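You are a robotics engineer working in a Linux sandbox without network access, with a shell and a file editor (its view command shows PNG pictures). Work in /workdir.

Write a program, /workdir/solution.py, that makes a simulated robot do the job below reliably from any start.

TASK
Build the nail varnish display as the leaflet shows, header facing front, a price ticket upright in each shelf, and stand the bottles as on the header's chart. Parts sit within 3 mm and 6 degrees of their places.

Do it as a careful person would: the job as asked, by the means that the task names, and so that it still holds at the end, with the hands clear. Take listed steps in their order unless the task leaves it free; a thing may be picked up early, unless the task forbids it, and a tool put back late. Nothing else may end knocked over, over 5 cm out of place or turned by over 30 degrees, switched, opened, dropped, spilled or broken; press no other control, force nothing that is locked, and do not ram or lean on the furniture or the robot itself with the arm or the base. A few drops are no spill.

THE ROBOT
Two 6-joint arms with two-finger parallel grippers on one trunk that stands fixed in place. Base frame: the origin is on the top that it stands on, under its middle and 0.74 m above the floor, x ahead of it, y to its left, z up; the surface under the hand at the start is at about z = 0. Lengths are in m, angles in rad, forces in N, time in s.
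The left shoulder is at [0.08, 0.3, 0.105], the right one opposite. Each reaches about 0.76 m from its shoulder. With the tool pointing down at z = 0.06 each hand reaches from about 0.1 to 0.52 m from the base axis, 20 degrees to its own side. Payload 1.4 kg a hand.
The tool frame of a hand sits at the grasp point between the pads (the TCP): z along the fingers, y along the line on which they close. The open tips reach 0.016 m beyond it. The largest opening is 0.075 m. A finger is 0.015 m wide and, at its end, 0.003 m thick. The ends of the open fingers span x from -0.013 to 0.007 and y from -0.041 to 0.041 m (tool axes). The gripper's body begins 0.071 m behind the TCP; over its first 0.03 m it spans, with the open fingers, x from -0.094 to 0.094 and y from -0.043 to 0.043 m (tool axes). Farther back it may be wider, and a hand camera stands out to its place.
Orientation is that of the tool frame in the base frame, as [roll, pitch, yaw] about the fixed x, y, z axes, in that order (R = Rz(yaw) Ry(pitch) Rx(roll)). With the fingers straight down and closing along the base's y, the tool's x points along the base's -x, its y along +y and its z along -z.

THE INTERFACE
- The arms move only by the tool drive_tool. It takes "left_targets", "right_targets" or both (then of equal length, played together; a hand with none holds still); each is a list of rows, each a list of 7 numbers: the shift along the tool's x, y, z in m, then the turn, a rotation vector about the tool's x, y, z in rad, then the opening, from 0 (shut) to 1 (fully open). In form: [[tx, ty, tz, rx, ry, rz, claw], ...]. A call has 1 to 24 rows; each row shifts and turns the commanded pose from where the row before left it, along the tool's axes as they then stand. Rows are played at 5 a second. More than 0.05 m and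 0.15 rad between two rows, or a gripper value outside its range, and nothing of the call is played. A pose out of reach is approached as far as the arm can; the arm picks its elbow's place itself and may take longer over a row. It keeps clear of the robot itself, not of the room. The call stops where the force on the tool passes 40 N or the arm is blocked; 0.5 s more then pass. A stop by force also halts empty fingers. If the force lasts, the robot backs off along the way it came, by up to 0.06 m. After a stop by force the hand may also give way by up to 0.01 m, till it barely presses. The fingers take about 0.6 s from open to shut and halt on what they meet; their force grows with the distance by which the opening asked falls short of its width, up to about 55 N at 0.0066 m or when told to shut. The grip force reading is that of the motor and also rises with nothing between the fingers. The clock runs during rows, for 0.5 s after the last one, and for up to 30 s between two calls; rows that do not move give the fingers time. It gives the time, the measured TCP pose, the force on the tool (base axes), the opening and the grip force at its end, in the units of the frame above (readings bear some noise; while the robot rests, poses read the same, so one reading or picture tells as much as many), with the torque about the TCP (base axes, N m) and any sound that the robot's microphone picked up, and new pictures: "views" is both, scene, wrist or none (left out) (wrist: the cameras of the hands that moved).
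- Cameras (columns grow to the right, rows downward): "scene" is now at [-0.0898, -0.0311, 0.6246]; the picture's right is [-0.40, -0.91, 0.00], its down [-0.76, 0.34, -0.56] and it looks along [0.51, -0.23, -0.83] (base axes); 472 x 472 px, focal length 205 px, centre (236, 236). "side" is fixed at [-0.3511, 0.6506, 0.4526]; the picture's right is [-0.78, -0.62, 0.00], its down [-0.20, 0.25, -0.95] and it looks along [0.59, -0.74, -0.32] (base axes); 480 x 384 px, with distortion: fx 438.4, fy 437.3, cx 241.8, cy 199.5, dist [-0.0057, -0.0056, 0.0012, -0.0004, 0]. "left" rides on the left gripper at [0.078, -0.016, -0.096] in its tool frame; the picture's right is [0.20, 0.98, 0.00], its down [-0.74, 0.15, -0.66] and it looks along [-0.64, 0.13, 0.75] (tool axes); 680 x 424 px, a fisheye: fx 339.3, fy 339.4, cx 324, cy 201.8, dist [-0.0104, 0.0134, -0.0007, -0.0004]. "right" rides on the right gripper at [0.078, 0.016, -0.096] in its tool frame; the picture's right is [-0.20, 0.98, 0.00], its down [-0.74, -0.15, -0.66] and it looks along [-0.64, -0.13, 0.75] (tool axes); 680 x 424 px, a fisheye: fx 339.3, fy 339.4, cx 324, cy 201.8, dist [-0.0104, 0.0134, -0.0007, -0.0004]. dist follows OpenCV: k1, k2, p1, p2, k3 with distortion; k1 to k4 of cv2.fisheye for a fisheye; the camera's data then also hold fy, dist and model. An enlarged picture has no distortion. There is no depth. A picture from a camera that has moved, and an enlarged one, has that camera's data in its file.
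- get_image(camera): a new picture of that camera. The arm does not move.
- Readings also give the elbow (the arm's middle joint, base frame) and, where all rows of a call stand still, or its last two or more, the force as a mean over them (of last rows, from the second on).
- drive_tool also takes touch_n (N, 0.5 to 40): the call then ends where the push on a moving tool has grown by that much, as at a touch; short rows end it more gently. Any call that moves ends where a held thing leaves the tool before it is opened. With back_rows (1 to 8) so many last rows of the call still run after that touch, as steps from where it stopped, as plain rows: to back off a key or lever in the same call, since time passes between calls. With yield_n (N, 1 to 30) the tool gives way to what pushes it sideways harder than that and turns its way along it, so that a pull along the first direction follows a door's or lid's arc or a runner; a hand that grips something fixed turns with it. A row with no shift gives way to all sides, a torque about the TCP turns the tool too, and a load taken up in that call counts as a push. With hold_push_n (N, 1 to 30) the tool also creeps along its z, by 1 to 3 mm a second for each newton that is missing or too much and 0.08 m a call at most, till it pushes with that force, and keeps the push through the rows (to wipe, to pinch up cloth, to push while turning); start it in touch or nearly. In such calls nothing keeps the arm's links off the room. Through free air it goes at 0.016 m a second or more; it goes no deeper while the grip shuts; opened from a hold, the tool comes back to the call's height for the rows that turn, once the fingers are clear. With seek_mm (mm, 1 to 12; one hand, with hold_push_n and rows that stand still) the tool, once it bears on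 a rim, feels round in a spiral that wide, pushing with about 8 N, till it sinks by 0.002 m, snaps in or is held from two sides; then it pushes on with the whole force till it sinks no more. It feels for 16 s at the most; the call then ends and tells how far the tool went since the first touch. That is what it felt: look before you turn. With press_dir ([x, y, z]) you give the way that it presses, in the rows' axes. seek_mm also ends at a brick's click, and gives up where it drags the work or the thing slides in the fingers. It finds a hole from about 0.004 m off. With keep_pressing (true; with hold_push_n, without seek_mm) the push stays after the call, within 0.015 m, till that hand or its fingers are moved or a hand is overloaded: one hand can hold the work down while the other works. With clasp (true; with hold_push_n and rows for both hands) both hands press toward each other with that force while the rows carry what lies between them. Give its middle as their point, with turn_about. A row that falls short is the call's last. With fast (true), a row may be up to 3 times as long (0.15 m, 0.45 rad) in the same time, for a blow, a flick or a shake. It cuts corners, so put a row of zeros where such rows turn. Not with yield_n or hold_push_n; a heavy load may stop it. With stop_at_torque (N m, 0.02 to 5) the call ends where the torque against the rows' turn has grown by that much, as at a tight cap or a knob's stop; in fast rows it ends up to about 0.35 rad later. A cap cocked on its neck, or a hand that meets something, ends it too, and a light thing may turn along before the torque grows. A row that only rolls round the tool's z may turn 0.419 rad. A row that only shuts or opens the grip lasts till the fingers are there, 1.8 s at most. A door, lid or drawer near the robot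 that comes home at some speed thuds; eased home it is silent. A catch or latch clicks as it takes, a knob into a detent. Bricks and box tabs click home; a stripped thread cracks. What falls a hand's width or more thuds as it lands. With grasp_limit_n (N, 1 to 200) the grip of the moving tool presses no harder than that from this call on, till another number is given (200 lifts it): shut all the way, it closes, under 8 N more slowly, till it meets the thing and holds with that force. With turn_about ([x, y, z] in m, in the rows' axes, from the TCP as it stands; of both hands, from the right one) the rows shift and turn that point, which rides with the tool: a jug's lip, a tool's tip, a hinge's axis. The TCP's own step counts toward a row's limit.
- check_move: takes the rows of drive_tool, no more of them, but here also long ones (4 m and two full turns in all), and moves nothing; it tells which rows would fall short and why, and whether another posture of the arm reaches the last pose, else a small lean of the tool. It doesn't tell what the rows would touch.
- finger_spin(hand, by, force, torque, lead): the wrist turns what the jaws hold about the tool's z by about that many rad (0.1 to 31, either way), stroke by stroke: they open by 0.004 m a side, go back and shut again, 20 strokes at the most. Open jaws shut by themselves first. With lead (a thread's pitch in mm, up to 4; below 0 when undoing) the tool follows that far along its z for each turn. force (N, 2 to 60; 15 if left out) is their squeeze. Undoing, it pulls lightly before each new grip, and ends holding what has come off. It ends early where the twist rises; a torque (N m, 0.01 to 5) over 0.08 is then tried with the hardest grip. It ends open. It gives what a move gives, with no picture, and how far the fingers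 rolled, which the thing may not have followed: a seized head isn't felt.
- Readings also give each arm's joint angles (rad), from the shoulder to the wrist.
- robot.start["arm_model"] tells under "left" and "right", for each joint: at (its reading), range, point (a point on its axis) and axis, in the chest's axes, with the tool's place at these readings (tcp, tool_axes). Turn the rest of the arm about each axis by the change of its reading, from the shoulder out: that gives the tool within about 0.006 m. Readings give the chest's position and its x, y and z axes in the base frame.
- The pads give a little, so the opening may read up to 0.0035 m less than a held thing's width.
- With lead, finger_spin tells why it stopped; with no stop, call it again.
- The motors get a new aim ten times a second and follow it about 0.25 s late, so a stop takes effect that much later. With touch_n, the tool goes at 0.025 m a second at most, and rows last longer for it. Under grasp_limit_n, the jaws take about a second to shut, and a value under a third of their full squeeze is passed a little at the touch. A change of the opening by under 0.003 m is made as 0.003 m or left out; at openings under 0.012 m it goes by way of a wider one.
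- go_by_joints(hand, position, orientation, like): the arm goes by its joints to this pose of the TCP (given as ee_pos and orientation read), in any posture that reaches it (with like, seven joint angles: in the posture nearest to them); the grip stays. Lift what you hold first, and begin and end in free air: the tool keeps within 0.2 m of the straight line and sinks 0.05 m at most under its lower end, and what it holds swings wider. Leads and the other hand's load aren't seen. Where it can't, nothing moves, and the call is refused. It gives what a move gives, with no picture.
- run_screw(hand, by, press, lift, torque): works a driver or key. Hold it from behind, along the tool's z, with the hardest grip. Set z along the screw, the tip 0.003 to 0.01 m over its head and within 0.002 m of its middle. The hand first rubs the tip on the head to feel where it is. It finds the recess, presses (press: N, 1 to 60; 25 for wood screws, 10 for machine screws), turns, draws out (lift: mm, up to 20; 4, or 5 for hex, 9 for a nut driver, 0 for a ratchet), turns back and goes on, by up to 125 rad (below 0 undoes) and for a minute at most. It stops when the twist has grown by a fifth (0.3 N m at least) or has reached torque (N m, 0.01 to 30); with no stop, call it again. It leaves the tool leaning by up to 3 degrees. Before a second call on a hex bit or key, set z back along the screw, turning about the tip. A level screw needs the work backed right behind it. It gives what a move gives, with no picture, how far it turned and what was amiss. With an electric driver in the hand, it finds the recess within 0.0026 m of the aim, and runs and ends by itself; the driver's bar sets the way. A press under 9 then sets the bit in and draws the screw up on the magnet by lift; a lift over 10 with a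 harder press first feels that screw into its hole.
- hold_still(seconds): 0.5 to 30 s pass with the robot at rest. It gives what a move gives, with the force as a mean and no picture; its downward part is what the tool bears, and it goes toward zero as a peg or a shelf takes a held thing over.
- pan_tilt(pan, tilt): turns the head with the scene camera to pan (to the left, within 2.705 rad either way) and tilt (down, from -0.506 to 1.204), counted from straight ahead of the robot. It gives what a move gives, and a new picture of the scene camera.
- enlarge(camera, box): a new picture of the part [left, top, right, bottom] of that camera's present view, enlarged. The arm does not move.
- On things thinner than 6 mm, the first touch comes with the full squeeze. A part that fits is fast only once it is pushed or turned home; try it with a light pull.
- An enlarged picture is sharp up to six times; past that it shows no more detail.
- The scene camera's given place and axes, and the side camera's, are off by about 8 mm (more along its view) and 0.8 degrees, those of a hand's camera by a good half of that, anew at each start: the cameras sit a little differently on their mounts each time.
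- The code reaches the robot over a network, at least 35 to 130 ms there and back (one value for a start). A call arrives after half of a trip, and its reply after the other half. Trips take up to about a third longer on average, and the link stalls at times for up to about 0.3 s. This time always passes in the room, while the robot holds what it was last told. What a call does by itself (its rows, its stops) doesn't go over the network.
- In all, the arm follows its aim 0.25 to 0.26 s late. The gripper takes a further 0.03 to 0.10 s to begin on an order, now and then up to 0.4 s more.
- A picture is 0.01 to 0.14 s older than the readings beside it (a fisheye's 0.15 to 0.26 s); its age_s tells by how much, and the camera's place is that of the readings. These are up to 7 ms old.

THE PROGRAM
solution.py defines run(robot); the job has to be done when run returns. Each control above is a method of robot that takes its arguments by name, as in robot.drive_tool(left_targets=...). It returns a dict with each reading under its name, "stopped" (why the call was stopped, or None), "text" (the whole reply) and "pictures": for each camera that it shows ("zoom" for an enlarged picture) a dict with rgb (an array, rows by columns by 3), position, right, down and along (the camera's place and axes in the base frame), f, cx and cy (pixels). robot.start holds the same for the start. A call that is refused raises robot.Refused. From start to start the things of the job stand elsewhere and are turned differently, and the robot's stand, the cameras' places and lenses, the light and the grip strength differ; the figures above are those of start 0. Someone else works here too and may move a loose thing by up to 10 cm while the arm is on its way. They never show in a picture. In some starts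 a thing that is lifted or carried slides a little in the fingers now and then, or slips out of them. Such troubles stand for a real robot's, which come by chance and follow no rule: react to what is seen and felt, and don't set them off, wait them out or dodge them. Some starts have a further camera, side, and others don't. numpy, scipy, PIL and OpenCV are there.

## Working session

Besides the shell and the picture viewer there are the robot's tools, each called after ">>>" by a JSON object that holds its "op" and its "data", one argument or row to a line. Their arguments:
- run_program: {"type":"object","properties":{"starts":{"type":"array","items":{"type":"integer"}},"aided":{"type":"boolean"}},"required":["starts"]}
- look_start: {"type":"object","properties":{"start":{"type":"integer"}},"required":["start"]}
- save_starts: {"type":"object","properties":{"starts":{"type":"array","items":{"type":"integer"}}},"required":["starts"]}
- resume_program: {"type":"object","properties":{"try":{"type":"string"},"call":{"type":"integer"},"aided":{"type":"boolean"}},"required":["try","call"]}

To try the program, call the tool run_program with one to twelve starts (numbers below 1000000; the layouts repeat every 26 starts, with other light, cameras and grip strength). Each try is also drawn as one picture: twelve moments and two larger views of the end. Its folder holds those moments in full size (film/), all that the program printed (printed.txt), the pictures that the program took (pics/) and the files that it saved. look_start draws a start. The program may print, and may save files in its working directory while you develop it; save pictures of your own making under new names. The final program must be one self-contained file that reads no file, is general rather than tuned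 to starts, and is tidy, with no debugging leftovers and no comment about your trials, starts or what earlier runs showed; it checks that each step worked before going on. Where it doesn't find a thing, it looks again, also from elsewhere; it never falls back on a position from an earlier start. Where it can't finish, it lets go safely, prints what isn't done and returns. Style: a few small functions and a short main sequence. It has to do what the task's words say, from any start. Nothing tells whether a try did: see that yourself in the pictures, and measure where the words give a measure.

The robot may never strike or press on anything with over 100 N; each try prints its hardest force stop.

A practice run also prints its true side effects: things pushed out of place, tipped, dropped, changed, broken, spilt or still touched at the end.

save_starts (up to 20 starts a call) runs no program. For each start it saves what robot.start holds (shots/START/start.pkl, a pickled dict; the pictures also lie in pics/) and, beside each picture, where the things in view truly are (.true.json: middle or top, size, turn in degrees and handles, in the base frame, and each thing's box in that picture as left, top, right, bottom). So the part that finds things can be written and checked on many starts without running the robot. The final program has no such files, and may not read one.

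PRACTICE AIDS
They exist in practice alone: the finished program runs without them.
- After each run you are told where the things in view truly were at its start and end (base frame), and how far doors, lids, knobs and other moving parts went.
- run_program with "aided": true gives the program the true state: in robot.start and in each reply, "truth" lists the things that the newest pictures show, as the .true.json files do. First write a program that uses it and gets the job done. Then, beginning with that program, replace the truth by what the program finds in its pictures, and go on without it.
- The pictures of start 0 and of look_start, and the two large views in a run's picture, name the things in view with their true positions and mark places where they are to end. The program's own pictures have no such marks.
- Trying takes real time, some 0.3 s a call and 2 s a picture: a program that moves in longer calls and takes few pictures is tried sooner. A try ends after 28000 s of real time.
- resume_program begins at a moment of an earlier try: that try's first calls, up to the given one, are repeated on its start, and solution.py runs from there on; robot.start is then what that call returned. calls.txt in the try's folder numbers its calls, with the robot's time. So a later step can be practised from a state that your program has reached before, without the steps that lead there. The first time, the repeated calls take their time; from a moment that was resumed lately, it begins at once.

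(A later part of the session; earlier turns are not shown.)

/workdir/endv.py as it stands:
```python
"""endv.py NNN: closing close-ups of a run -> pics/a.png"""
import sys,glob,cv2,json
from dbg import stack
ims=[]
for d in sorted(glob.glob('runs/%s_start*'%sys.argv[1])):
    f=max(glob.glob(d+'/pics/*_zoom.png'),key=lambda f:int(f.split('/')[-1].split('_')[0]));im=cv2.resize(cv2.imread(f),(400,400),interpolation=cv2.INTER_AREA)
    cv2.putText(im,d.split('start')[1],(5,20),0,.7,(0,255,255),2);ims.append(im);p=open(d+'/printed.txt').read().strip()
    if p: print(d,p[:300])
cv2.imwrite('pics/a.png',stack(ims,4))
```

```bash
cd /workdir && cat src/5_world.py
```

```text
# ---------------------------------------------------------------- what the robot knows

TABLE = (0, .75, -.95, .65)  # the stretch of x and y that is surveyed
ROBOT_FOOT = boxes_of([(0, 60, -430, 430, 0, 30), (0, 100, 175, 425, 0, 5), (0, 100, -425, -175, 0, 5)])
GOOD_FIT, LOST_FIT = .45, .3
BASE_SPREAD = spread((4, 4, 3), (.3, .3, .5))  # how far from its place the scene camera may see the base
# Ever wider searches for a load in the fingers: how far aside, the spread of shift and turn, the fit that is enough.
LOAD_SEARCHES = ([(0, 3, 3, .75), (0, 6, 10, .75), (0, 5, 22, .52)]
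                 + [(aside, 7, 4, .65) for aside in (-20, 20, -40, 40, -60, 60)])


class Thing:
    """A part, with the holder that it came in and, once it is built in, the number of its seat."""

    def __init__(self, kind, pose, eye):
        self.kind, self.pose, self.seat, self.colours, self.weights = kind, pose, None, [], []
        self.racked, self.surveyed, self.first_seen_from, self.vagueness = True, None, eye, np.inf
        self.sure, self.inspections = False, 0

    @property
    def boxes(self):
        return placed(SHAPES[self.kind].boxes, self.pose)

    @property
    def holder(self):
        return placed(SHAPES[self.kind].holder, self.levelled) if self.racked else NO_BOXES

    @property
    def levelled(self):
        return frame([*self.pose[:2, 3], rest_height(self.kind)], Z * yaw_of(self.pose))

    def sighted(self, view, pose):
        """Takes a pose that is news, or seen from nearer and steeper. A find is sure once seen from a second side."""
        sight = view.eye - pose[:3, 3]
        self.sure |= unit(sight) @ unit(self.first_seen_from - pose[:3, 3]) < np.cos(15 * DEG)
        vagueness = max(.3, sight @ sight / max(sight[2], MM))
        news = distance(pose, self.pose) > 16 * MM * vagueness or pose[:3, 0] @ self.pose[:3, 0] < 0
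        if vagueness < 1.2 * self.vagueness or news or self.seat is not None:
            self.pose, self.vagueness = pose, vagueness

    def note_colours(self, view, pose, boxes):
        """Notes the colour on a bottle's cap, or those of the header's chart, apart from brightness and glare."""
        if self.kind in SWATCHES:
            points = apply(pose, SWATCHES[self.kind])
            slant = unit(np.cross(points[6] - points[0], points[2] - points[0])) @ unit(view.eye - points[4])
            if slant > .3 and view.sees(points, boxes).all():
                rgb = view.colours(view.pixels(points))
                rgb = rgb[[rgb.min(1).argmin()]] if self.kind == 'bottle' else rgb  # the rest of the cap is white
                chroma = rgb - rgb.mean(1)[:, None]
                self.colours.append(chroma / np.hypot(np.linalg.norm(chroma, axis=1), rgb.max(1) / 3 + 10)[:, None])
                self.weights.append((slant ** 2 * view.focal / distance(pose, view.pose)) ** 2)


def boxes_of_all(things):
    return np.vstack([NO_BOXES] + [thing.boxes for thing in things])


def camera_pose(picture):
    axes = np.c_[picture['right'], picture['down'], picture['along']]
    return frame(picture['position'], Rotation.from_matrix(axes).as_rotvec())


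def lens_matrix(picture):
    return np.array([[picture['f'], 0, picture['cx'] - .5], [0, picture['f'], picture['cy'] - .5], [0, 0, 1]])


def table_mosaic(robot, balls):
    """Enlarged pieces of the scene camera's picture, joined into a view straight down with 1 mm to a pixel."""
    whole = robot.get_image(camera='scene')['pictures']['scene']
    eye, side = np.array(whole['position']), whole['rgb'].shape[1] // 4
    pose, lens = frame(eye, np.pi * unit(X - Y)), dict(f=eye[2] / MM, cx=(TABLE[3] - eye[1]) / MM, cy=800 - eye[0] / MM)
    wide = View(whole['rgb'], camera_pose(whole), lens_matrix(whole), balls)
    table = grid(np.arange(.05, TABLE[1], .02), np.arange(*TABLE[2:], .02), [0])
    corners = np.unique(wide.pixels(table[wide.shows(table)]) // side, axis=0).astype(int) * side
    pieces = [robot.enlarge(camera='scene', box=[x, y, x + side, y + side])['pictures']['zoom']
              for x, y in corners.tolist()]
    mosaic = None
    for piece in [whole] + pieces:
        warp = lens_matrix(piece) @ camera_pose(piece)[:3, :3].T @ pose[:3, :3] @ inv(lens_matrix(lens))
        image = np.dstack([piece['rgb'], np.ones(piece['rgb'].shape[:2])]).astype(np.float32)
        image = cv2.warpPerspective(image, warp, (1600, 900), flags=cv2.INTER_LINEAR | cv2.WARP_INVERSE_MAP)
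        image, covered = image[..., :3], image[..., 3] > .999
        if mosaic is None:
            mosaic = image
        elif covered.any():
            mosaic[covered] = image[covered] * mosaic[covered].mean() / image[covered].mean()
    return View(mosaic, pose, lens_matrix(lens), balls)


class Room:
    """Everything that is no part of the job, as tall as it could be from how it covers the bare table in the mosaic."""
    CELL, CORNER = 10 * MM, np.array([-.3, TABLE[2], 0])
    CELLS = CORNER + CELL * grid(range(115), range(160), range(60)).reshape(115, 160, 60, 3)

    def __init__(self, view):
        self.view, self.fields = view, {}
        self.floor = grid(np.arange(*TABLE[:2], 5 * MM), np.arange(*TABLE[2:], 5 * MM), [0]).reshape(150, -1, 3)
        hue, saturation, value = cv2.split(cv2.cvtColor(view.colours(view.pixels(self.floor)), cv2.COLOR_RGB2HSV))
        tints = np.dstack([np.cos(hue * DEG), np.sin(hue * DEG)]) * saturation[..., None]
        middle = (self.floor[..., 0] < .5) & (abs(self.floor[..., 1]) < .4)
        usual = np.median(tints[middle], 0)
        dark = value < .35 * np.median(value[middle])
        unlike = np.linalg.norm(tints - usual, axis=-1) / np.linalg.norm(usual) + dark
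        self.armed = behind_balls(view.eye, self.floor, view.balls, 25 * MM)
        self.on_table = np.maximum.accumulate(((unlike < .18) & ~self.armed).sum(0) > 6)  # a wall is at its right end
        self.bare = ndimage.median_filter(unlike < .35, 3) & self.on_table

    def places(self, reach, boxes):
        """Points of the table, 3 mm apart, that are within reach of where it is bare or hidden by the boxes."""
        near = ndimage.distance_transform_edt(~self.free_floor(boxes)) * 5 * MM <= reach
        points = grid(np.arange(.02, TABLE[1], 3 * MM), np.arange(*TABLE[2:], 3 * MM), [0])
        return points[self.on_floor(near, points)]

    def hiding_places(self, boxes):
        """Points of the table where the mosaic shows something else, and where nothing known stands."""
        points = self.places(.03, boxes)[::23]
        return points[~self.on_floor(self.bare, points) & (box_distance(points, boxes) > 15 * MM)]

    def free_floor(self, boxes):
        hidden = self.armed | behind_boxes(self.view.eye, self.floor, boxes, 14 * MM)
        nearest = ndimage.distance_transform_edt(hidden, (5, 1), return_distances=False, return_indices=True)
        return self.bare[tuple(nearest)] & self.on_table

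    def on_floor(self, mask, points):
        cells = np.round((points[..., :2] - self.floor[0, 0, :2]) / (5 * MM)).astype(int) + 1
        return np.pad(mask, 1)[np.clip(cells[..., 0], 1, len(mask) + 1), np.clip(cells[..., 1], 0, mask.shape[1] + 1)]

    def rebuild(self, boxes, arms):
        """For each arm, a field of distances to the room, the mast and the other arm where that is parked."""
        cells, eye, ahead = self.CELLS, self.view.eye, np.clip(self.CELLS, [.04, -1, 0], [1, 1, .5])
        covered = ~self.on_floor(self.free_floor(boxes), eye + (ahead - eye) * eye[2] / (eye[2] - ahead[..., 2:]))
        filled = np.logical_and.accumulate(covered, 2)
        filled[..., 15:] = ndimage.grey_opening(filled[..., 15:], (4, 4, 1))  # what is thin is not taken to be tall
        for level in range(60):  # the leaflets at the back lean away
            filled[80:, :, level] &= np.roll(filled[..., level], round(level * np.tan(20 * DEG)), 0)[80:]
        filled |= box_distance(cells, MAST) == 0
        for arm, other in (arms, arms[::-1]):
            taken = filled.copy()
            for centre, radius in zip(*other.balls(PARKED, WIDEST)):
                cell = np.round((centre - self.CORNER) / self.CELL).astype(int)
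                i, j, k = (slice(max(0, n - 6), n + 7) for n in cell)
                taken[i, j, k] |= np.linalg.norm(cells[i, j, k] - centre, axis=-1) < radius + self.CELL
            self.fields[arm.name] = (ndimage.distance_transform_edt(~taken) - .5).astype(np.float32) * self.CELL

    def block(self, boxes):
        for field in self.fields.values():
            field[..., :20] = np.minimum(field[..., :20], box_distance(self.CELLS[:, :, :20], boxes))

    def clearance(self, arm, points):
        cells = np.moveaxis((points - self.CORNER) / self.CELL, -1, 0)
        return ndimage.map_coordinates(self.fields[arm.name], cells, order=1, mode='nearest')


class World:
    """The things, the room and the arms, with a Kalman filter over the arms' errors and the display's place."""

    def __init__(self, robot):
        self.robot, self.things, self.holders, self.room, self.site = robot, [], ROBOT_FOOT[1:], None, None
        self.errors, self.covariance, self.scene_error, self.setbacks = np.zeros(54), np.zeros((54, 54)), np.eye(4), 0
        self.arms = [Arm(robot, name, self.errors[24 * k:24 * k + 24]) for k, name in enumerate(('left', 'right'))]
        own = block_diag(spread((7,) * 3, (.5,) * 3), spread((4,) * 3, (1,) * 3), np.eye(6) * (2.2 * DEG) ** 2)
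        self.covariance[:42, :42] = block_diag(own, np.zeros((6, 6)), own)
        stands = np.r_[0:6, 24:30]
        shared = np.vstack([np.block([[np.eye(3), -np.cross(arm.shoulder[:3, 3], np.eye(3)).T],
                                      [np.zeros((3, 3)), np.eye(3)]]) for arm in self.arms])
        self.covariance[np.ix_(stands, stands)] += shared @ spread((10, 10, 3), (1.4, 1.4, 1)) @ shared.T

    def of(self, kind):
        return [thing for thing in self.things if thing.kind == kind]

    def loose(self, kind):
        return [thing for thing in self.of(kind) if thing.seat is None]

    def seated(self, kind, number):
        return next((thing for thing in self.of(kind) if thing.seat == number), None)

    def seat(self, kind, number):
        return self.base.pose @ SEATS[kind][number]

    def empty_seats(self):
        return [step for step in STEPS if not self.seated(*step)]

    def holding(self, thing):
        return any(arm.load is thing for arm in self.arms)

    def movable(self, *without):
        """The things that can be put aside."""
        return [thing for thing in self.loose('bottle') + self.loose('shelf') if thing not in without]

    def missing(self):
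        return [kind for kind, count in COUNTS.items() if len(self.of(kind)) < count]

    def doubtful(self):
        """The things that need another look: unconfirmed finds, and those whose colours are wanted."""
        coloured = self.loose('bottle') + [header for header in self.of('header') if header.seat is not None]
        return [thing for thing in self.things if not thing.sure or thing in coloured and not thing.colours]

    @property
    def ready_arms(self):
        return [arm for arm in self.arms if arm.calibrated]

    @property
    def base(self):
        return self.of('base')[0]

    def boxes(self, *without):
        return np.vstack([self.holders, *(thing.holder for thing in self.things),
                          boxes_of_all(thing for thing in self.things if thing not in without)])

    def robot_balls(self):
        return np.vstack([np.column_stack(arm.balls(arm.joints, arm.gap)) for arm in self.arms])

    def survey(self):
        """Finds the things and the room with the scene camera, while the arms are parked."""
        view = table_mosaic(self.robot, self.robot_balls())
        view.pose = self.scene_error @ view.pose
        self.room = Room(view)
        if self.of('base'):
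            self.find_display(view)
        self.observe(view, [thing for thing in self.things if thing.kind != 'base' and not self.holding(thing)])
        self.discover(view)
        self.note_places()
        self.map_room()

    def note_places(self):
        """Notes where the mosaic shows each thing, if it does."""
        for thing in self.things:
            fit = track(self.room.view, thing.kind, thing.pose, 2 * resting_spread(thing.kind), self.boxes(thing))
            thing.surveyed = fit.pose if fit.quality > GOOD_FIT else None

    def find_display(self, view):
        """Follows the base, with all that is built on it, if it has been shifted."""
        boxes = self.boxes(self.base, *(thing for thing in self.things if thing.seat is not None))
        near, *far = (track(view, 'base', self.base.pose, spread((size, size, 2), (.3, .3, size / 3)), boxes)
                      for size in (4, 20, 50, 50))
        far = max(far, key=lambda fit: fit.quality)
        if far.quality > max(near.quality + .1, LOST_FIT):
            self.shift_display(far.pose)

    def shift_display(self, pose):
        self.move_base(frame([*pose[:2, 3], 0], Z * yaw_of(pose)))
        self.forget(48, spread((8, 8, 0), (0, 0, 3)))

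    def align_scene(self):
        """Corrects the scene camera's pose so that it agrees with the hands' cameras on where the things are."""
        def misses(error):
            view.pose = given @ twist(error)
            return np.r_[(view.pixels(ends[:, 0]) - pixels).ravel() / 2, error / np.repeat([15 * MM, DEG], 3)]

        view = self.room.view
        for _ in range(3):
            ends = np.reshape([apply(np.array([thing.pose, thing.surveyed]), SHAPES[thing.kind].balls[[0, -1], :3])
                               for thing in self.things if thing.surveyed is not None], (-1, 2, 2, 3))
            given, pixels = view.pose, view.pixels(ends[:, 1])
            view.pose = given @ twist(least_squares(misses, np.zeros(6), loss='soft_l1').x)
            self.scene_error = view.pose @ inv(given) @ self.scene_error
            self.note_places()
        self.room = Room(view)

    def map_room(self):
        self.room.rebuild(np.vstack([self.boxes(), ROBOT_FOOT[:1]]), self.arms)

    def look(self, arm, things=None):
        """Looks with a hand's camera at these things, or at all, and learns from it; gives the view and the fits."""
        picture = self.robot.enlarge(camera=arm.name, box=[112, 0, 536, 424])['pictures']['zoom']
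        given = camera_pose(picture)
        self.forget(24 * self.arms.index(arm) + 18, np.eye(6) * (.12 * DEG) ** 2)
        view = View(picture['rgb'], arm.true_camera(given), lens_matrix(picture), self.robot_balls())
        fits = {}
        if self.of('base'):
            fits[self.base] = self.calibrate(arm, given, view)
            view.pose, view.balls = arm.true_camera(given), self.robot_balls()
        if arm.load:
            fits[arm.load] = self.follow_load(arm, view)
        if arm.calibrated:
            wanted = self.things if things is None else things
            fits.update(self.observe(view, [thing for thing in wanted if thing not in fits]))
            if things is None:
                self.discover(view)
        return view, fits

    def scene_view(self, picture):
        return View(picture['rgb'], self.scene_error @ camera_pose(picture), lens_matrix(picture), self.robot_balls())

    def enlarged(self, things):
        """An enlarged view of these things from the scene camera."""
        view = self.scene_view(self.robot.get_image(camera='scene')['pictures']['scene'])
        pixels = view.pixels(np.vstack([apply(thing.pose, SHAPES[thing.kind].balls[:, :3]) for thing in things]))
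        half = min(np.ptp(pixels, axis=0).max() / 2 + 8, 100)
        middle = np.clip((pixels.max(0) + pixels.min(0)) / 2, half, view.size - half)
        box = np.r_[middle - half, middle + half].astype(int).tolist()
        return self.scene_view(self.robot.enlarge(camera='scene', box=box)['pictures']['zoom'])

    def base_has_gone(self):
        """Whether the scene camera misses the base where it found it."""
        place = self.base.pose if self.base.surveyed is None else self.base.surveyed
        fit = track(self.enlarged([self.base]), 'base', place, BASE_SPREAD, self.boxes(self.base))
        return fit.quality < LOST_FIT and fit.seen > .3

    def close_up(self, things):
        """An enlarged view that is set right by the display's base, if that shows, and the base's fit."""
        view = self.enlarged(things)
        fit = track(view, 'base', self.base.pose, BASE_SPREAD, self.boxes(self.base))
        if fit.quality > GOOD_FIT and fit.seen > .15:
            view.pose = self.base.pose @ inv(fit.pose) @ view.pose
        return view, {self.base: fit}

    def glance(self, arm, things):
        """Looks with the scene camera at the load and at these parts of the display; gives the view and the fits."""
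        view, fits = self.close_up([arm.load] + [self.base] * int(distance(arm.load.pose, self.base.pose) < .2))
        if breadth(view.eye, arm.load.kind, arm.load.pose) > .3:
            fits.update(self.observe(view, things))
            # without the display in view, only the load's lengthwise shift and tilt can be trusted
            anchored = any(fit.quality > GOOD_FIT and fit.seen > .15 for fit in fits.values())
            fits[arm.load] = self.follow_load(arm, view, 1 if anchored else [1, 0, 0, 0, 1, 0])
        return view, fits

    def follow_load(self, arm, view, trusted=1):
        """Finds how the load lies in the fingers: it may have slid, or have been pushed along just before they shut."""
        kind, boxes, fit = arm.load.kind, self.boxes(arm.load), None
        # the header's plain end does not tell how far off it is
        edge_on = kind == 'header' and breadth(view.eye, kind, arm.load.pose) < .3
        pads = frame(inv(arm.hold)[:3, 3]) if edge_on else inv(arm.hold)
        for aside, shift, turn, enough in LOAD_SEARCHES:
            guess = frame(unit(np.cross(arm.tool[:3, 1], Z)) * aside * MM) @ arm.tool @ arm.hold
            if not aside or box_distance(apply(inv(guess) @ arm.tool, [Z * 8 * MM]), SHAPES[kind].boxes)[0] < 5 * MM:
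                slip = spread((.3 if edge_on else shift, 1, shift), (1, turn, 1))
                wider = track(view, kind, guess, restated(slip, pads), boxes)
                fit = wider if not fit or wider.quality > fit.quality + (.2 if aside else .09) else fit
            if fit.quality > enough:
                break
        if fit.quality > GOOD_FIT:
            arm.hold = arm.hold @ twist(offset(arm.tool @ arm.hold, fit.pose) * trusted)
            arm.load.pose = arm.tool @ arm.hold
        return fit

    def forget(self, first, covariance):
        """Starts six of the filter's numbers afresh."""
        part = slice(first, first + 6)
        self.errors[part] = self.covariance[part] = self.covariance[:, part] = 0
        self.covariance[part, part] = covariance

    def calibrate(self, arm, given, view):
        """Corrects the arm's errors and the base's place from where the base appears in the view."""
        def miss(errors):
            self.errors[:] = errors
            return offset(self.base.pose @ twist(errors[48:]), arm.true_camera(given) @ seen)

        seen, errors = inv(view.pose) @ self.base.pose, self.errors.copy()
        slopes = np.array([miss(errors + step) for step in 1e-5 * np.eye(len(errors))]).T / 1e-5
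        self.errors[:] = errors
        self.covariance[48:, 48:] += spread((.2, .2, 0), (0, 0, .1))
        expected = slopes @ self.covariance @ slopes.T
        fit = track(view, 'base', self.base.pose, expected + spread((3, 3, 1), (.3, .3, 1)), self.boxes(self.base))
        if fit.quality < GOOD_FIT or fit.seen < .1:
            return fit
        seen, self.base.sure = inv(view.pose) @ fit.pose, True
        if miss(errors) @ np.linalg.solve(expected + fit.covariance, miss(errors)) > 30:
            self.covariance[48:, 48:] += spread((5, 5, 0), (0, 0, 2))
        gain = self.covariance @ slopes.T @ inv(slopes @ self.covariance @ slopes.T + fit.covariance)
        for _ in range(3):
            now = self.errors.copy()
            self.errors[:] = errors - gain @ (miss(now) - slopes @ (now - errors))
        self.covariance -= gain @ slopes @ self.covariance
        self.covariance = (self.covariance + self.covariance.T) / 2
        self.move_base(self.base.pose @ twist(self.errors[48:]))
        self.errors[48:] = 0
        return fit

    def move_base(self, pose):
        change = pose @ inv(self.base.pose)
        for thing in self.things:
            if thing.kind == 'base' or thing.seat is not None:
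                thing.pose = change @ thing.pose

    def locate(self, view, thing):
        """Fits a thing near where it should be; one that is not yet handled may also stand the other way round."""
        boxes, covariance = self.boxes(thing), resting_spread(thing.kind) * (1 if thing.sure else 4)
        if thing.seat is not None:
            fit = track(view, thing.kind, self.seat(thing.kind, thing.seat), spread((2, 2, 2), (1.2, 1.2, 1)), boxes)
            doubtful = not thing.sure or fit.plain and fit.quality < .7
            wide = track(view, thing.kind, thing.pose, spread((4, 4, 7), (4, 7, 2)), boxes) if doubtful else fit
            return wide if wide.quality > fit.quality + .2 else fit
        guess = thing.pose if abs(thing.pose[2, 3] - rest_height(thing.kind)) > 12 * MM else thing.levelled
        leans = {'ticket': (-8, 0, 8), 'header': (-2, 0, 2)}.get(thing.kind, [0])  # these stand loosely in their racks
        fit = max((track(view, thing.kind, guess @ frame(turn=X * lean * DEG), covariance, boxes) for lean in leans),
                  key=lambda fit: fit.merit if thing.kind == 'header' else fit.quality)
        if thing.racked and fit.plain and thing.kind in ('side', 'shelf', 'header'):
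            turned = track(view, thing.kind, guess @ frame(turn=Z * np.pi), 4 * resting_spread(thing.kind), boxes)
            return turned if turned.plain and turned.merit > 1.15 * fit.merit else fit
        return fit

    def observe(self, view, things):
        """Fits those of the things that should be in view; a loose one that is plainly not there is forgotten."""
        fits = {}
        for thing in things:
            fit = fits[thing] = self.locate(view, thing)
            if fit.quality > GOOD_FIT and (fit.seen > .15 if thing.sure or thing.seat is not None else fit.plain):
                thing.sighted(view, fit.pose)
                thing.note_colours(view, fit.pose, self.boxes(thing))
            elif fit.quality < LOST_FIT and fit.plain and thing.seat is None and not self.holding(thing):
                self.remove(thing)
        return fits

    def discover(self, view):
        """Searches the view for the things that are not yet known: in the seat that is due, and on the table."""
        for thing in self.things[::-1]:  # two finds may have settled on the same part
            twins = [other for other in self.loose(thing.kind) if distance(other.pose, thing.pose) < 15 * MM]
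            if thing in twins[1:] and not any(map(self.holding, twins)):
                self.things.remove(thing)
                twins[0].sure = False
        for kind, number in self.empty_seats()[:1] if self.site is not None else []:
            thing = Thing(kind, self.seat(kind, number), view.eye)
            thing.seat = number
            if kind in self.missing() and (fit := self.locate(view, thing)).quality > GOOD_FIT and fit.plain:
                self.things.append(thing)
        for kind in sorted(self.missing(), key=('base', 'header', 'side', 'ticket', 'bottle', 'shelf').index):
            reach = {'base': .1, 'side': .08, 'header': .06, 'bottle': .02}.get(kind, .04) * (1 + self.setbacks / 2)
            places = self.room.places(reach, self.boxes())
            for fit in detect(view, kind, self.boxes(), places[view.shows(places)]):
                thing, balls = Thing(kind, fit.pose, view.eye), SHAPES[kind].balls
                gaps = box_distance(apply(fit.pose, balls[:, :3]) + Z * 4 * MM, boxes_of_all(self.things))
                apart = gaps > np.minimum(balls[:, 3], 3 * MM)
                if fit.quality > GOOD_FIT and fit.plain and apart.all() and kind in self.missing():
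                    self.things.append(thing)
                    thing.pose = self.locate(view, thing).pose
                    thing.sighted(view, thing.levelled)
                    thing.note_colours(view, fit.pose, self.boxes(thing))

    def remove(self, thing):
        """Forgets a thing; the arms keep off its place until the room is mapped anew."""
        self.things = [other for other in self.things if other is not thing]
        self.room.block(np.vstack([thing.boxes, thing.holder]))

    def bottle_seats(self):
        """Matches the loose bottles' colours to the chart's dots for the seats that are still empty."""
        bottles, seats = self.loose('bottle'), [n for n in range(COUNTS['bottle']) if not self.seated('bottle', n)]
        chart, *colours = (np.average(thing.colours, 0, thing.weights) for thing in self.of('header') + bottles)
        rows, columns = linear_sum_assignment(((chart[seats, None] - np.vstack(colours)) ** 2).sum(-1))
        return {seats[row]: bottles[column] for row, column in zip(rows, columns)}
```

View /workdir/runs/058_start513/film.png

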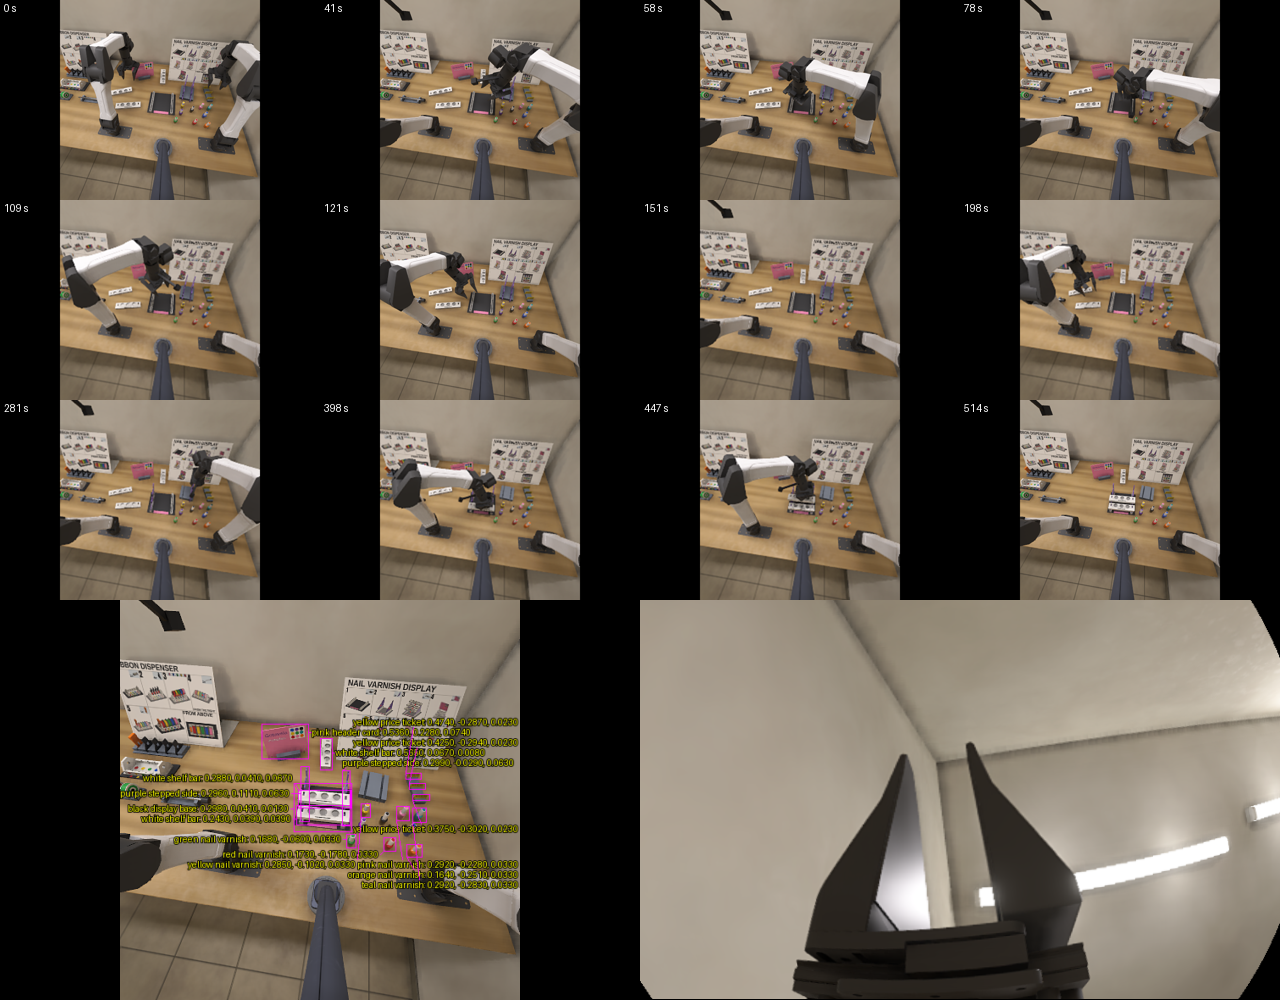

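```bash
cd /workdir && ls runs | grep -E "^045|^058" ; cat off.py rep.py t78.py; for d in runs/045_*; do n=${d##*start}; if [ $((n % 26)) = 19 ]; then echo $d; grep -nE "relay|hemmed|site|carry|STEP|step" $d/log.txt | head -40; fi; done
```

```text
045_start236
045_start240
045_start242
045_start252
045_start253
045_start254
045_start256
045_start257
058_start509
058_start510
058_start511
058_start513
058_start514
058_start515
058_start516
058_start578
"""offline world from a saved start and its truth"""
from dbg import *
from lay import truth
from t5 import Fake
from types import SimpleNamespace as NS
def offline(s):
    w=load_world('/workdir/real/%d.pkl'%s);w.robot=f=Fake(w)
    for a in w.arms: a.robot=f;a.bias=np.zeros(6);a.aim=a.reading=a.shoulder@link_poses(PARKED-a.misreading)[3]
    w.site=w.base.pose
    return w
def roomview(w,z=.02):
    v=w.room.view;im=bgr(v)
    for t in w.things: draw(v,t.kind,t.pose,im,w.boxes(t))
    g=grid(np.arange(0,.75,.005),np.arange(-.95,.65,.005),[z]);c=w.room.clearance(w.arms[1],g)
    for u in v.pixels(g[abs(c)<.002]*[1,1,0]).astype(int): cv2.circle(im,tuple(u.tolist()),2,(0,0,255),-1)
    return im
"""replays the looks of an unaided try: rep.py run_start seed"""
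from dbg import *
import json
from types import SimpleNamespace as NS
from lay import truth
def pic(f):
    j=json.load(open(f[:-4]+'.json'));j['rgb']=cv2.imread(f)[...,::-1].copy();return j
def replay(d,seed,last=9999):
    core.RANDOM.bit_generator.state=np.random.default_rng(seed).bit_generator.state
    L=int(d.split('start')[1])%26;start=pickle.load(open('shots/%d/start.pkl'%L,'rb'))
    C=[l.split() for l in open(d+'/calls.txt')];E=[c for c in C if c[3] in('enlarge','get_image')]
    F=sorted([f for f in glob.glob(d+'/pics/*.png') if '/000_' not in f],key=lambda f:int(f.split('/')[-1].split('_')[0]));assert len(E)==len(F)
    Q=[pic(f) for e,f in zip(E,F) if int(e[0])<=last];N=[int(e[0]) for e in E]
    def nxt(**k): p=Q.pop(0);N.pop(0);return {'pictures':{'scene':p,'zoom':p}}
    r=NS(start=start,get_image=nxt,enlarge=nxt);w=World(r)
    mount={a.name:inv(a.reading)@camera_pose(pic(d+'/pics/000_%s.png'%a.name)) for a in w.arms}
    return w,Q,N,mount
if __name__=='__main__':
    d='runs/'+sys.argv[1].replace('_','_start');w,Q,N,mount=replay(d,int(sys.argv[2]))
    print({k:fmt(offset(np.eye(4),v)) for k,v in mount.items()},[a.shoulder[:3,3] for a in w.arms],Q[0]['position'])
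from rep import *
import off
from multiprocessing import Pool
def one(seed):
    d='runs/052_start526';w,Q,N,mount=replay(d,seed)
    w0=pickle.load(open('runs/053_start526/w125.pkl','rb'));z=pic(sorted(glob.glob('runs/053_start526/pics/*_zoom.png'))[-1])
    R=inv(mount['right'])@inv(w0.arms[1].reading)@camera_pose(z)
    def park():
        for a in w.arms: a.aim=a.reading=a.shoulder@link_poses(PARKED)[3]
    park();w.survey();out=['survey missing %s'%w.missing()];k=0
    while Q:
        if Q[0]['f']!=386.7: Q.pop(0);N.pop(0);continue
        a=w.arms[int(k<8 or k>16)];park();a.aim=a.reading=camera_pose(Q[0])@inv(mount[a.name]@R);n=N[0];before=list(w.things)
        t=w.doubtful()[0] if k>15 and w.doubtful() else None
        v,fits=w.look(a);a.calibrated=k%8>2 or k>15
        if t is not None:
            t.inspections=0 if t.sure else t.inspections+1
            if t.inspections>2: w.remove(t)
        if k in(7,15): park();w.map_room()
        out.append('c%d lost %s new %s doubt %s'%(n,[t.kind+pp(t.pose) for t in before if t not in w.things],[t.kind+pp(t.pose) for t in w.things if t not in before],[t.kind[:2] for t in w.doubtful()]));k+=1
    park();w.align_scene();w.map_room()
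    picking = {thing: pick_costs(w, thing, w.boxes(thing, *w.movable())) for thing in w.things}
    out.append(' '.join('%s%s %.1f'%(t.kind[:2],pp(t.pose),picking[t].min()) for t in w.things if t.kind!='bottle'));out.append('scene '+fmt(offset(np.eye(4),w.scene_error)))
    out.append('own %.1f'%site_cost(w,w.base.pose,picking,np.inf)+' alt %.1f'%site_cost(w,frame([.29,.025,0],Z*73*DEG),picking,np.inf)+' drag %.1f'%best_move(w,[w.base],frame([.29,.025,0],Z*73*DEG)).cost)
    cv2.imwrite('pics/r%d.png'%seed,off.roomview(w,.05));save_world(w,'pics/r%d.pkl'%seed)
    return "\n".join(out[-3:])
if __name__=='__main__':
    with Pool(2) as P:
        for o in P.map(one,range(int(sys.argv[1]),int(sys.argv[2])),1): print(o,'\n')
runs/045_start253
25: 221  165 c98 choose_site took 16
```

```bash
cd /workdir && python3 endv.py 058; cat pv.py; cat dev.py | head -150
```

```text
runs/058_start513 Stopped: no way to move the shelf
Not done: shelf 3, header 1, ticket 1, ticket 2, ticket 3, bottle 1, bottle 2, bottle 3, bottle 4, bottle 5, bottle 6, bottle 7, bottle 8, bottle 9
runs/058_start516 Stopped: not found: ticket
Not done: ticket 3, bottle 1, bottle 2, bottle 3, bottle 4, bottle 5, bottle 6, bottle 7, bottle 8, bottle 9
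"""pv.py run_start t0 t1 n : program's own zoom pictures between two robot times"""
import sys,glob,cv2,numpy as np
from dbg import stack
d='runs/'+sys.argv[1].replace('_','_start');C=[l.split() for l in open(d+'/calls.txt')]
E=[(int(c[0]),float(c[1])) for c in C if c[3]=='enlarge'];F=sorted(glob.glob(d+'/pics/*_zoom.png'),key=lambda f:int(f.split('/')[-1].split('_')[0]))
print(len(E),len(F));k=[i for i,e in enumerate(E) if float(sys.argv[2])<=e[1]<=float(sys.argv[3])];n=int(sys.argv[4]);ims=[]
for i in [k[int(j)] for j in np.linspace(0,len(k)-1,min(n,len(k)))]:
    im=cv2.resize(cv2.imread(F[i]),(340,340),interpolation=cv2.INTER_AREA);cv2.putText(im,'c%d %.0fs'%E[i],(5,20),0,.6,(0,255,255),2);ims.append(im)
cv2.imwrite('pics/a.png',stack(ims,4))
"""dev hooks: log.txt, overlays in looks/, checkpoints"""
from dbg import *
import re
SEEN=set();T0=time.time();S=dict(calls=0,t=0,n=0,truth=None)
def log(*a): print('%4.0f %4.0f c%d'%(time.time()-T0,S['t'],S['calls']),*a,file=open('log.txt','a'))
class Rob:
    def __init__(s,r): s.r=r;s.start=r.start;s.Refused=r.Refused
    def __getattr__(s,n):
        def f(**k):
            S['calls']+=1;d=getattr(s.r,n)(**k);S['t']=d.get('time_s',S['t'])
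            if d.get('truth'): S['truth']=d['truth']
            if d.get('stopped'): log('STOPPED',d['stopped'])
            for l in d['text'].splitlines():
                key=re.sub(r'[-0-9.]+','',l)[:25]
                if 'sound' in l.lower() or 'heard' in l.lower() or 'short' in l.lower() or key not in SEEN and S['n']>2 and not l.startswith(('left','right','time','chest','head')): log('TEXT',l[:200])
                SEEN.add(key)
            S['last']=d
            if S['t']>S.setdefault('t0',S['t'])+2300: raise RuntimeError('dev time cap')
            return d
        return f
def overlay(w,view,fits,name):
    im=bgr(view)
    for t,f in fits.items():
        if f.seen>0:
            draw(view,t.kind,f.pose,im,w.boxes(t),(0,255,0) if f.quality>GOOD_FIT else (0,0,255))
    os.makedirs('looks',exist_ok=True);cv2.imwrite('looks/'+name+'.jpg',im)
_look=World.look
def look(w,arm,*a,**k):
    before=list(w.things);pre=dict(things=[(t.kind,t.pose,t.seat) for t in w.things],hold=arm.hold,tool=arm.tool)
    view,fits=_look(w,arm,*a,**k);S['n']+=1;name='%03d'%S['n']
    overlay(w,view,fits,name)
    pickle.dump(dict(rgb=cv2.imencode('.png',S['last']['pictures']['zoom']['rgb'])[1],pose=view.pose,focal=view.focal,centre=view.centre,balls=view.balls,pre=pre,fits=[(t.kind,f.pose,f.quality,t.seat,t is arm.load) for t,f in fits.items()],boxes=[w.boxes(t) for t in fits],truth=S['truth'],tool=arm.tool),open('looks/'+name+'.pkl','wb'))
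    log('look',name,arm.name,' '.join('%s%s:%.2f/%.2f'%(t.kind[:2],'*' if t is arm.load else '' if t.seat is None else t.seat,f.quality,f.seen) for t,f in fits.items() if f.seen>.05 and (len(fits)<6 or f.quality<GOOD_FIT and f.seen>.3 or t.kind=='base')),'LOST '+' '.join(t.kind for t in before if t not in w.things) if len(w.things)<len(before) else '')
    return view,fits
World.look=look
_glance=World.glance
def glance(w,arm,things):
    pre=arm.hold;pre_things=[(t.kind,t.pose,t.seat) for t in w.things];pose0=[None];_sv=World.scene_view
    view,fits=_glance(w,arm,things);S['n']+=1;name='%03dg'%S['n']
    given=w.scene_error@camera_pose(S['last']['pictures']['zoom'])
    f2=dict(fits);f2[w.base]=copy.copy(fits[w.base]);f2[w.base].pose=view.pose@inv(given)@fits[w.base].pose
    overlay(w,view,f2,name)
    pickle.dump(dict(rgb=cv2.imencode('.png',S['last']['pictures']['zoom']['rgb'])[1],pose=view.pose,focal=view.focal,centre=view.centre,balls=view.balls,pre=dict(things=pre_things,hold=pre,tool=arm.tool),fits=[(t.kind,f.pose,f.quality,t.seat,t is arm.load) for t,f in f2.items()],boxes=[w.boxes(t) for t in fits],truth=S['truth'],tool=arm.tool),open('looks/'+name+'.pkl','wb'))
    log('glance',name,' '.join('%s%s:%.2f/%.2f'%(t.kind[:2],'*' if t is arm.load else '' if t.seat is None else t.seat,f.quality,f.seen) for t,f in fits.items()),'base',fmt(offset(w.base.pose,fits[w.base].pose)),'| load',fmt(offset(pre,arm.hold)),'|',' '.join('%.1f'%(apply(inv(w.seat('side',t.seat))@f.pose,[0,.07,.1])[0]/MM) for t,f in fits.items() if t.kind=='side'))
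    return view,fits
World.glance=glance
_survey=World.survey
def survey(w):
    _survey(w);v=w.room.view;im=bgr(v)
    for t in w.things: draw(v,t.kind,t.pose,im,w.boxes(t))
    S['n']+=1;os.makedirs('looks',exist_ok=True);cv2.imwrite('looks/%03ds.jpg'%S['n'],im);log('survey missing',w.missing())
World.survey=survey
def compare(w,truth):
    out=[]
    for t in truth:
        k=kind_of(t['name']);P=true_pose(t);c=w.of(k)
        if c:
            b=min(c,key=lambda x:distance(x.pose,P));d=(b.pose[:3,3]-P[:3,3])/MM;out.append('%s(%.0f,%.0f)'%(k[:2],d[0],d[1]))
    log('err',' '.join(out))
core.print=lambda *a: log('PRINT',*a)
def hook(name,after=None,before=None,owner=core):
    f=getattr(owner,name)
    def g(*a,**k):
        t=time.time()
        if before: before(*a,**k)
        try: r=f(*a,**k)
        except Trouble as e:
            if not getattr(e,'said',0): e.said=1;log('TROUBLE in',name,e)
            raise
        if time.time()-t>15 and name in('route','next_move','choose_site'): log(name,'took %.0f'%(time.time()-t))
        if after: after(r,*a,**k)
        return r
    setattr(owner,name,g)
    if owner is core: globals()[name]=g
for n in ('route','grab','pick','drag','sight','refresh','carry'): hook(n)
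def say_move(m,w,*a): log('MOVE',m.thing.kind,m.seat,m.arm.name,'%.1f'%m.cost,pp(m.start),'->',pp(m.target),'pad(%.0f %.0f %.0f) w%.0f tilt %.0f'%(*(m.grasp@[0,0,.008,1])[:3]/MM,m.width/MM,np.arccos(-m.grasp[2,2])/DEG*np.sign(m.grasp[2,0]*-1)))
hook('next_move');hook('unblocked',say_move)
hook('lower',lambda r,*d: log('  lower %.1f'%(r/MM),'calls',S['calls']-S['c0']),lambda *a: S.update(c0=S['calls']))
hook('place',lambda r,w,m: log('  placed',fmt(offset((w.seat(m.thing.kind,m.seat) if m.seat is not None else m.target@m.last_turn),m.thing.pose))),lambda w,m: log('  gap %.1f hold'%(m.arm.gap/MM),fmt(offset(np.eye(4),m.grasp@m.arm.hold))))
hook('choose_site',lambda r,w: log('SITE',pp(r)))
hook('take_stock',lambda r,w: (compare(w,S['truth0']),log('scene error',fmt(offset(np.eye(4),w.scene_error)))))
hook('settle',lambda r,a,goal,*x: log('  settle',S['calls']-S['c1'],fmt(offset(goal,a.tool)),'bias',fmt(a.bias)) if distance(goal,a.tool)>3.5*MM else 0,lambda *a: S.update(c1=S['calls']),Arm)
class Enough(BaseException): pass
def checkpoint(w,count=1):
    save_world(w,'w%d.pkl'%S['calls']);log('CHECKPOINT');S['steps']=S.get('steps',999)-count
    if S['steps']<0: raise Enough
_play=Arm.play
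def play(a,path,**k):
    try: _play(a,path,**k)
    finally:
        f=lambda x: ' '.join('%.2f'%v for v in x)
        print(S['calls'],a.name,len(path),'|',f(path[-1]/DEG),'|',f((a.joints-path[-1])/DEG),'|',f(a.bias/np.repeat([MM,DEG],3)),'|',f(a.force),'| %.1f %d'%(a.gap/MM,a.load is not None),file=open('joints.txt','a'))
Arm.play=play
hook('persist',None,lambda w,step,*d: checkpoint(w,step is core.fill_seat) if step is not core.fill_seat or not w.seated(*d) else 0)
def begin(robot):
    r=Rob(robot);S['truth0']=robot.start.get('truth',[])
    if 'arm_model' in robot.start and robot.start['time_s']<.1: return World(r),True
    for l in open('/workdir/resume.txt').read().splitlines():
        name,steps=l.split();w=pickle.load(open('/workdir/'+name,'rb'))
        if all(np.linalg.norm(a.reading[:3,3]-robot.start[a.name+'_ee_pos'])<.02 for a in w.arms): break
    else: raise RuntimeError('no checkpoint matches')
    S['steps']=int(steps);S['calls']=int(name.split('/w')[-1][:-4]);log('RESUME',name);w=load_world('/workdir/'+name,r)
    for a in w.arms: a.read(robot.start)
    return w,False
def dev_run(robot):
    import traceback
    w,fresh=begin(robot);S['w']=w
    if not fresh: core.get_ready=lambda w: setattr(w,'site',w.base.pose if any(t.seat is not None for t in w.things) else None)
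    try: exec(compile(SRC,'run','exec'),vars(core),dict(world=w,robot=w.robot))
    except Exception: log('CRASH',traceback.format_exc()[-1500:])
    except Enough: return
    S['steps']=999;checkpoint(w)
import inspect as _i,textwrap
SRC=textwrap.dedent(''.join(l for l in _i.getsourcelines(core.run)[0][1:] if 'World(' not in l)).replace('except Exception as','except Trouble as')
def probe(arm,goal,landing,aside,way):
    log('   peck goal %.0f'%(goal/MM),fmt(landing),'aside',np.round(aside[:2]/MM,1),'way',way)
core.probe=probe
```

View /workdir/pics/a.png

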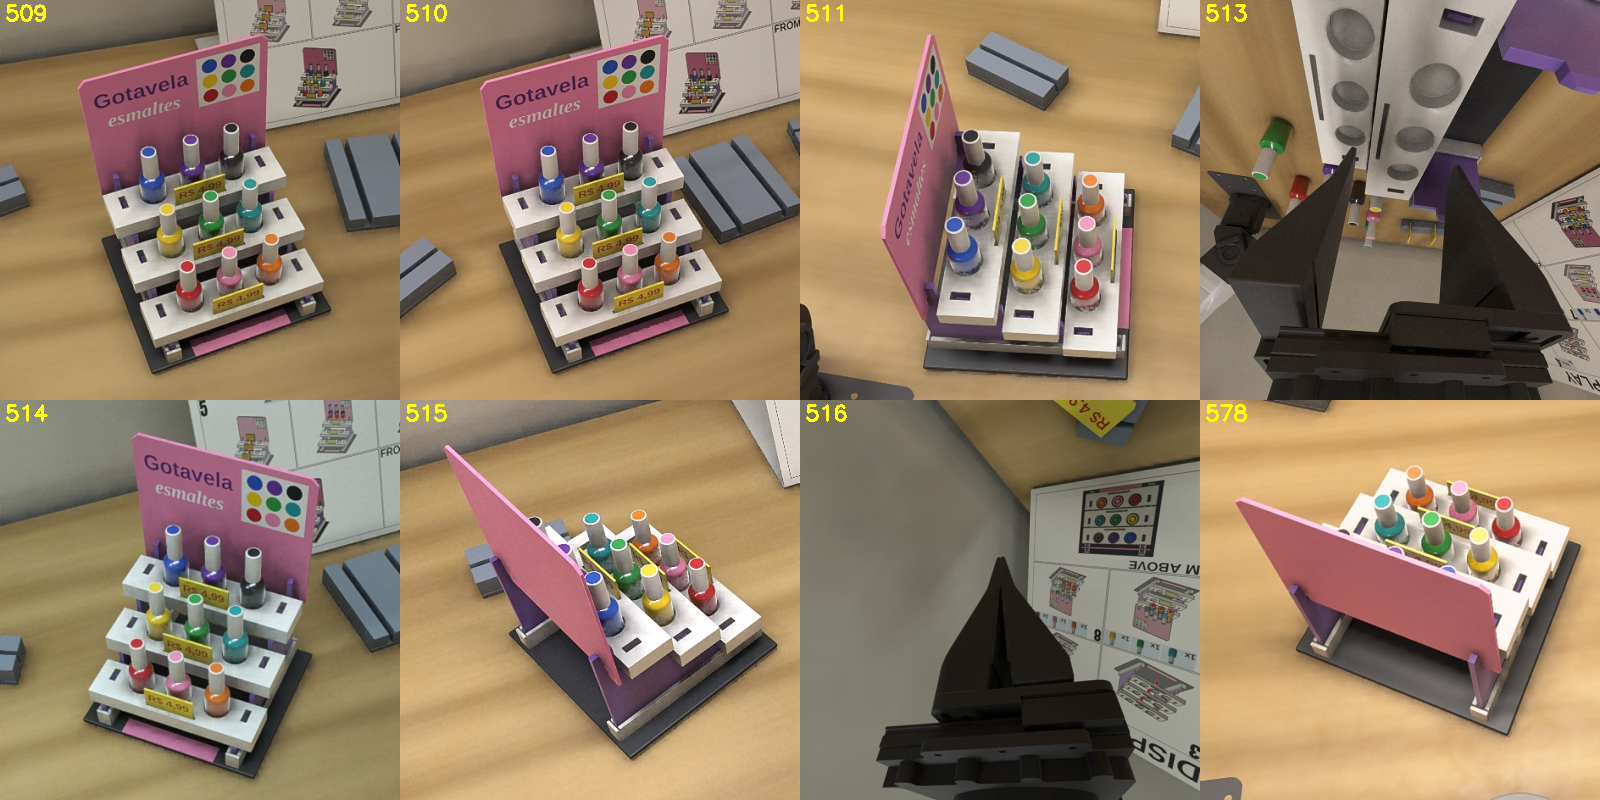

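```bash
cd /workdir && grep -E "SITE|MOVE|TROUBLE|took" runs/045_start253/log.txt | head -30; awk '{print $1,$2,$4}' runs/058_start513/calls.txt | awk 'NR>1 && $2-p>8 {print prev, "->", $0} {p=$2; prev=$0}' | head -60
```

```text
 221  165 c98 choose_site took 16
 221  165 c98 SITE (298 47 0 y-88)
 249  165 c98 MOVE side 0 left 1.0 (415 -102 2 y-96) -> (296 117 6 y-88) pad(0 22 56) w5 tilt 30
 340  266 c158 MOVE side 1 right 1.0 (409 -158 3 y-96) -> (302 -24 6 y-88) pad(0 22 56) w5 tilt 30
 408  341 c207 MOVE shelf 0 left 1.5 (349 376 1 y114) -> (243 44 30 y-88) pad(0 0 12) w43 tilt 0
 478  421 c260 MOVE shelf 1 left 1.1 (238 277 -1 y-77) -> (289 46 58 y-88) pad(0 0 15) w43 tilt 20
 527  477 c300 MOVE shelf 2 right 2.9 (564 77 -0 y-175) -> (334 47 86 y-88) pad(20 0 15) w43 tilt 40
 603  557 c352 MOVE header 0 left 1.1 (533 234 6 y-66) -> (368 48 90 y-88) pad(0 0 115) w3 tilt 50
 683  631 c406 MOVE ticket 0 right 2.6 (380 -298 5 y100) -> (319 47 92 y-88) pad(0 0 26) w2 tilt 15
 827  753 c482 MOVE ticket 1 right 1.5 (429 -289 5 y-80) -> (273 45 64 y-88) pad(0 0 26) w2 tilt 15
 934  844 c542 MOVE ticket 2 right 1.7 (477 -282 5 y-80) -> (227 44 36 y-88) pad(0 0 26) w2 tilt 15
 940  854 c549 TROUBLE in grab the ticket is not where it was
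 940  854 c549 MOVE ticket 2 right 2.0 (478 -282 6 y-80) -> (227 44 36 y-88) pad(0 0 26) w2 tilt 0
 947  866 c556 TROUBLE in grab the ticket is not where it was
 964  883 c575 MOVE ticket 2 right 2.2 (479 -281 6 y-81) -> (227 44 36 y-88) pad(10 0 26) w2 tilt 0
 971  894 c582 TROUBLE in grab the ticket is not where it was
 971  894 c582 MOVE ticket 2 right 1.9 (479 -281 6 y-82) -> (227 44 36 y-88) pad(0 0 26) w2 tilt 0
 975  899 c587 TROUBLE in grab the ticket is not where it was
 975  899 c587 MOVE ticket 2 right 2.4 (479 -280 5 y-80) -> (227 44 36 y-88) pad(-10 0 26) w2 tilt 0
 979  904 c592 TROUBLE in grab the ticket is not where it was
 996  921 c611 MOVE ticket 2 right 2.4 (479 -282 5 y-81) -> (227 44 36 y-88) pad(0 0 26) w2 tilt 0
1070  994 c661 MOVE bottle 0 right 1.0 (233 -241 -0 y-129) -> (338 87 92 y-88) pad(0 0 52) w14 tilt 48
1127 1056 c703 MOVE bottle 1 right 0.9 (229 -87 -1 y-108) -> (340 47 92 y-88) pad(0 0 52) w14 tilt 48
1182 1114 c743 MOVE bottle 2 right 0.8 (260 -156 -0 y-117) -> (341 7 92 y-88) pad(0 0 52) w14 tilt 48
1236 1175 c785 MOVE bottle 3 right 0.7 (285 -99 -1 y-107) -> (292 85 64 y-88) pad(0 0 52) w14 tilt 42
1327 1257 c841 MOVE bottle 4 right 0.7 (167 -57 -0 y-105) -> (293 43 64 y-88) pad(0 0 52) w14 tilt 35
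1385 1305 c877 MOVE bottle 5 right 0.6 (297 -280 -1 y-128) -> (294 3 64 y-88) pad(0 0 52) w14 tilt 35
1436 1364 c919 MOVE bottle 6 right 0.7 (175 -175 -0 y-126) -> (246 80 36 y-88) pad(0 0 52) w14 tilt 35
1523 1456 c981 MOVE bottle 7 right 0.6 (296 -225 -1 y-122) -> (248 42 36 y-88) pad(0 0 52) w14 tilt 42
1584 1520 c1025 MOVE bottle 8 right 1.1 (167 -248 -1 y-137) -> (250 2 36 y-88) pad(0 0 52) w14 tilt -15
18 13.7 enlarge -> 19 35.5 check_move
127 178.6 enlarge -> 128 197.6 check_move
314 479.4 enlarge -> 315 509.5 check_move
```

```bash
cd /workdir && awk '{print $1,$2,$4}' runs/058_start516/calls.txt | tail -3; python3 pv.py 058_516 900 2436 24; head -c 600 runs/058_start516/calls.txt; grep -n "RANDOM =" src/*
```

```text
1276 2426.9 enlarge
1277 2431.8 check_move
1278 2436.4 drive_tool
263 263
1 0.1 s check_move
2 1.1 s drive_tool
3 1.2 s check_move
4 6.7 s drive_tool
5 6.9 s check_move
6 11.7 s drive_tool
7 11.9 s check_move
8 17.3 s drive_tool
9 17.4 s get_image
10 17.5 s enlarge
11 17.6 s enlarge
12 17.7 s enlarge
13 17.9 s enlarge
14 18.0 s enlarge
15 18.1 s enlarge
16 18.2 s enlarge
17 18.3 s enlarge
18 18.4 s enlarge
19 42.9 s check_move
20 48.1 s drive_tool
21 48.3 s get_image
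22 48.4 s enlarge
23 48.9 s enlarge
24 49.6 s check_move
25 51.2 s drive_tool
26 51.3 s check_move
27 56.7 s drive_tool
28 56.8 s get_image
29 57.0 s enlarge
30 57.3 s enlarge
31 58.0 s check_move
32 60src/1_geometry.py:21:RANDOM = np.random.default_rng(0)
```

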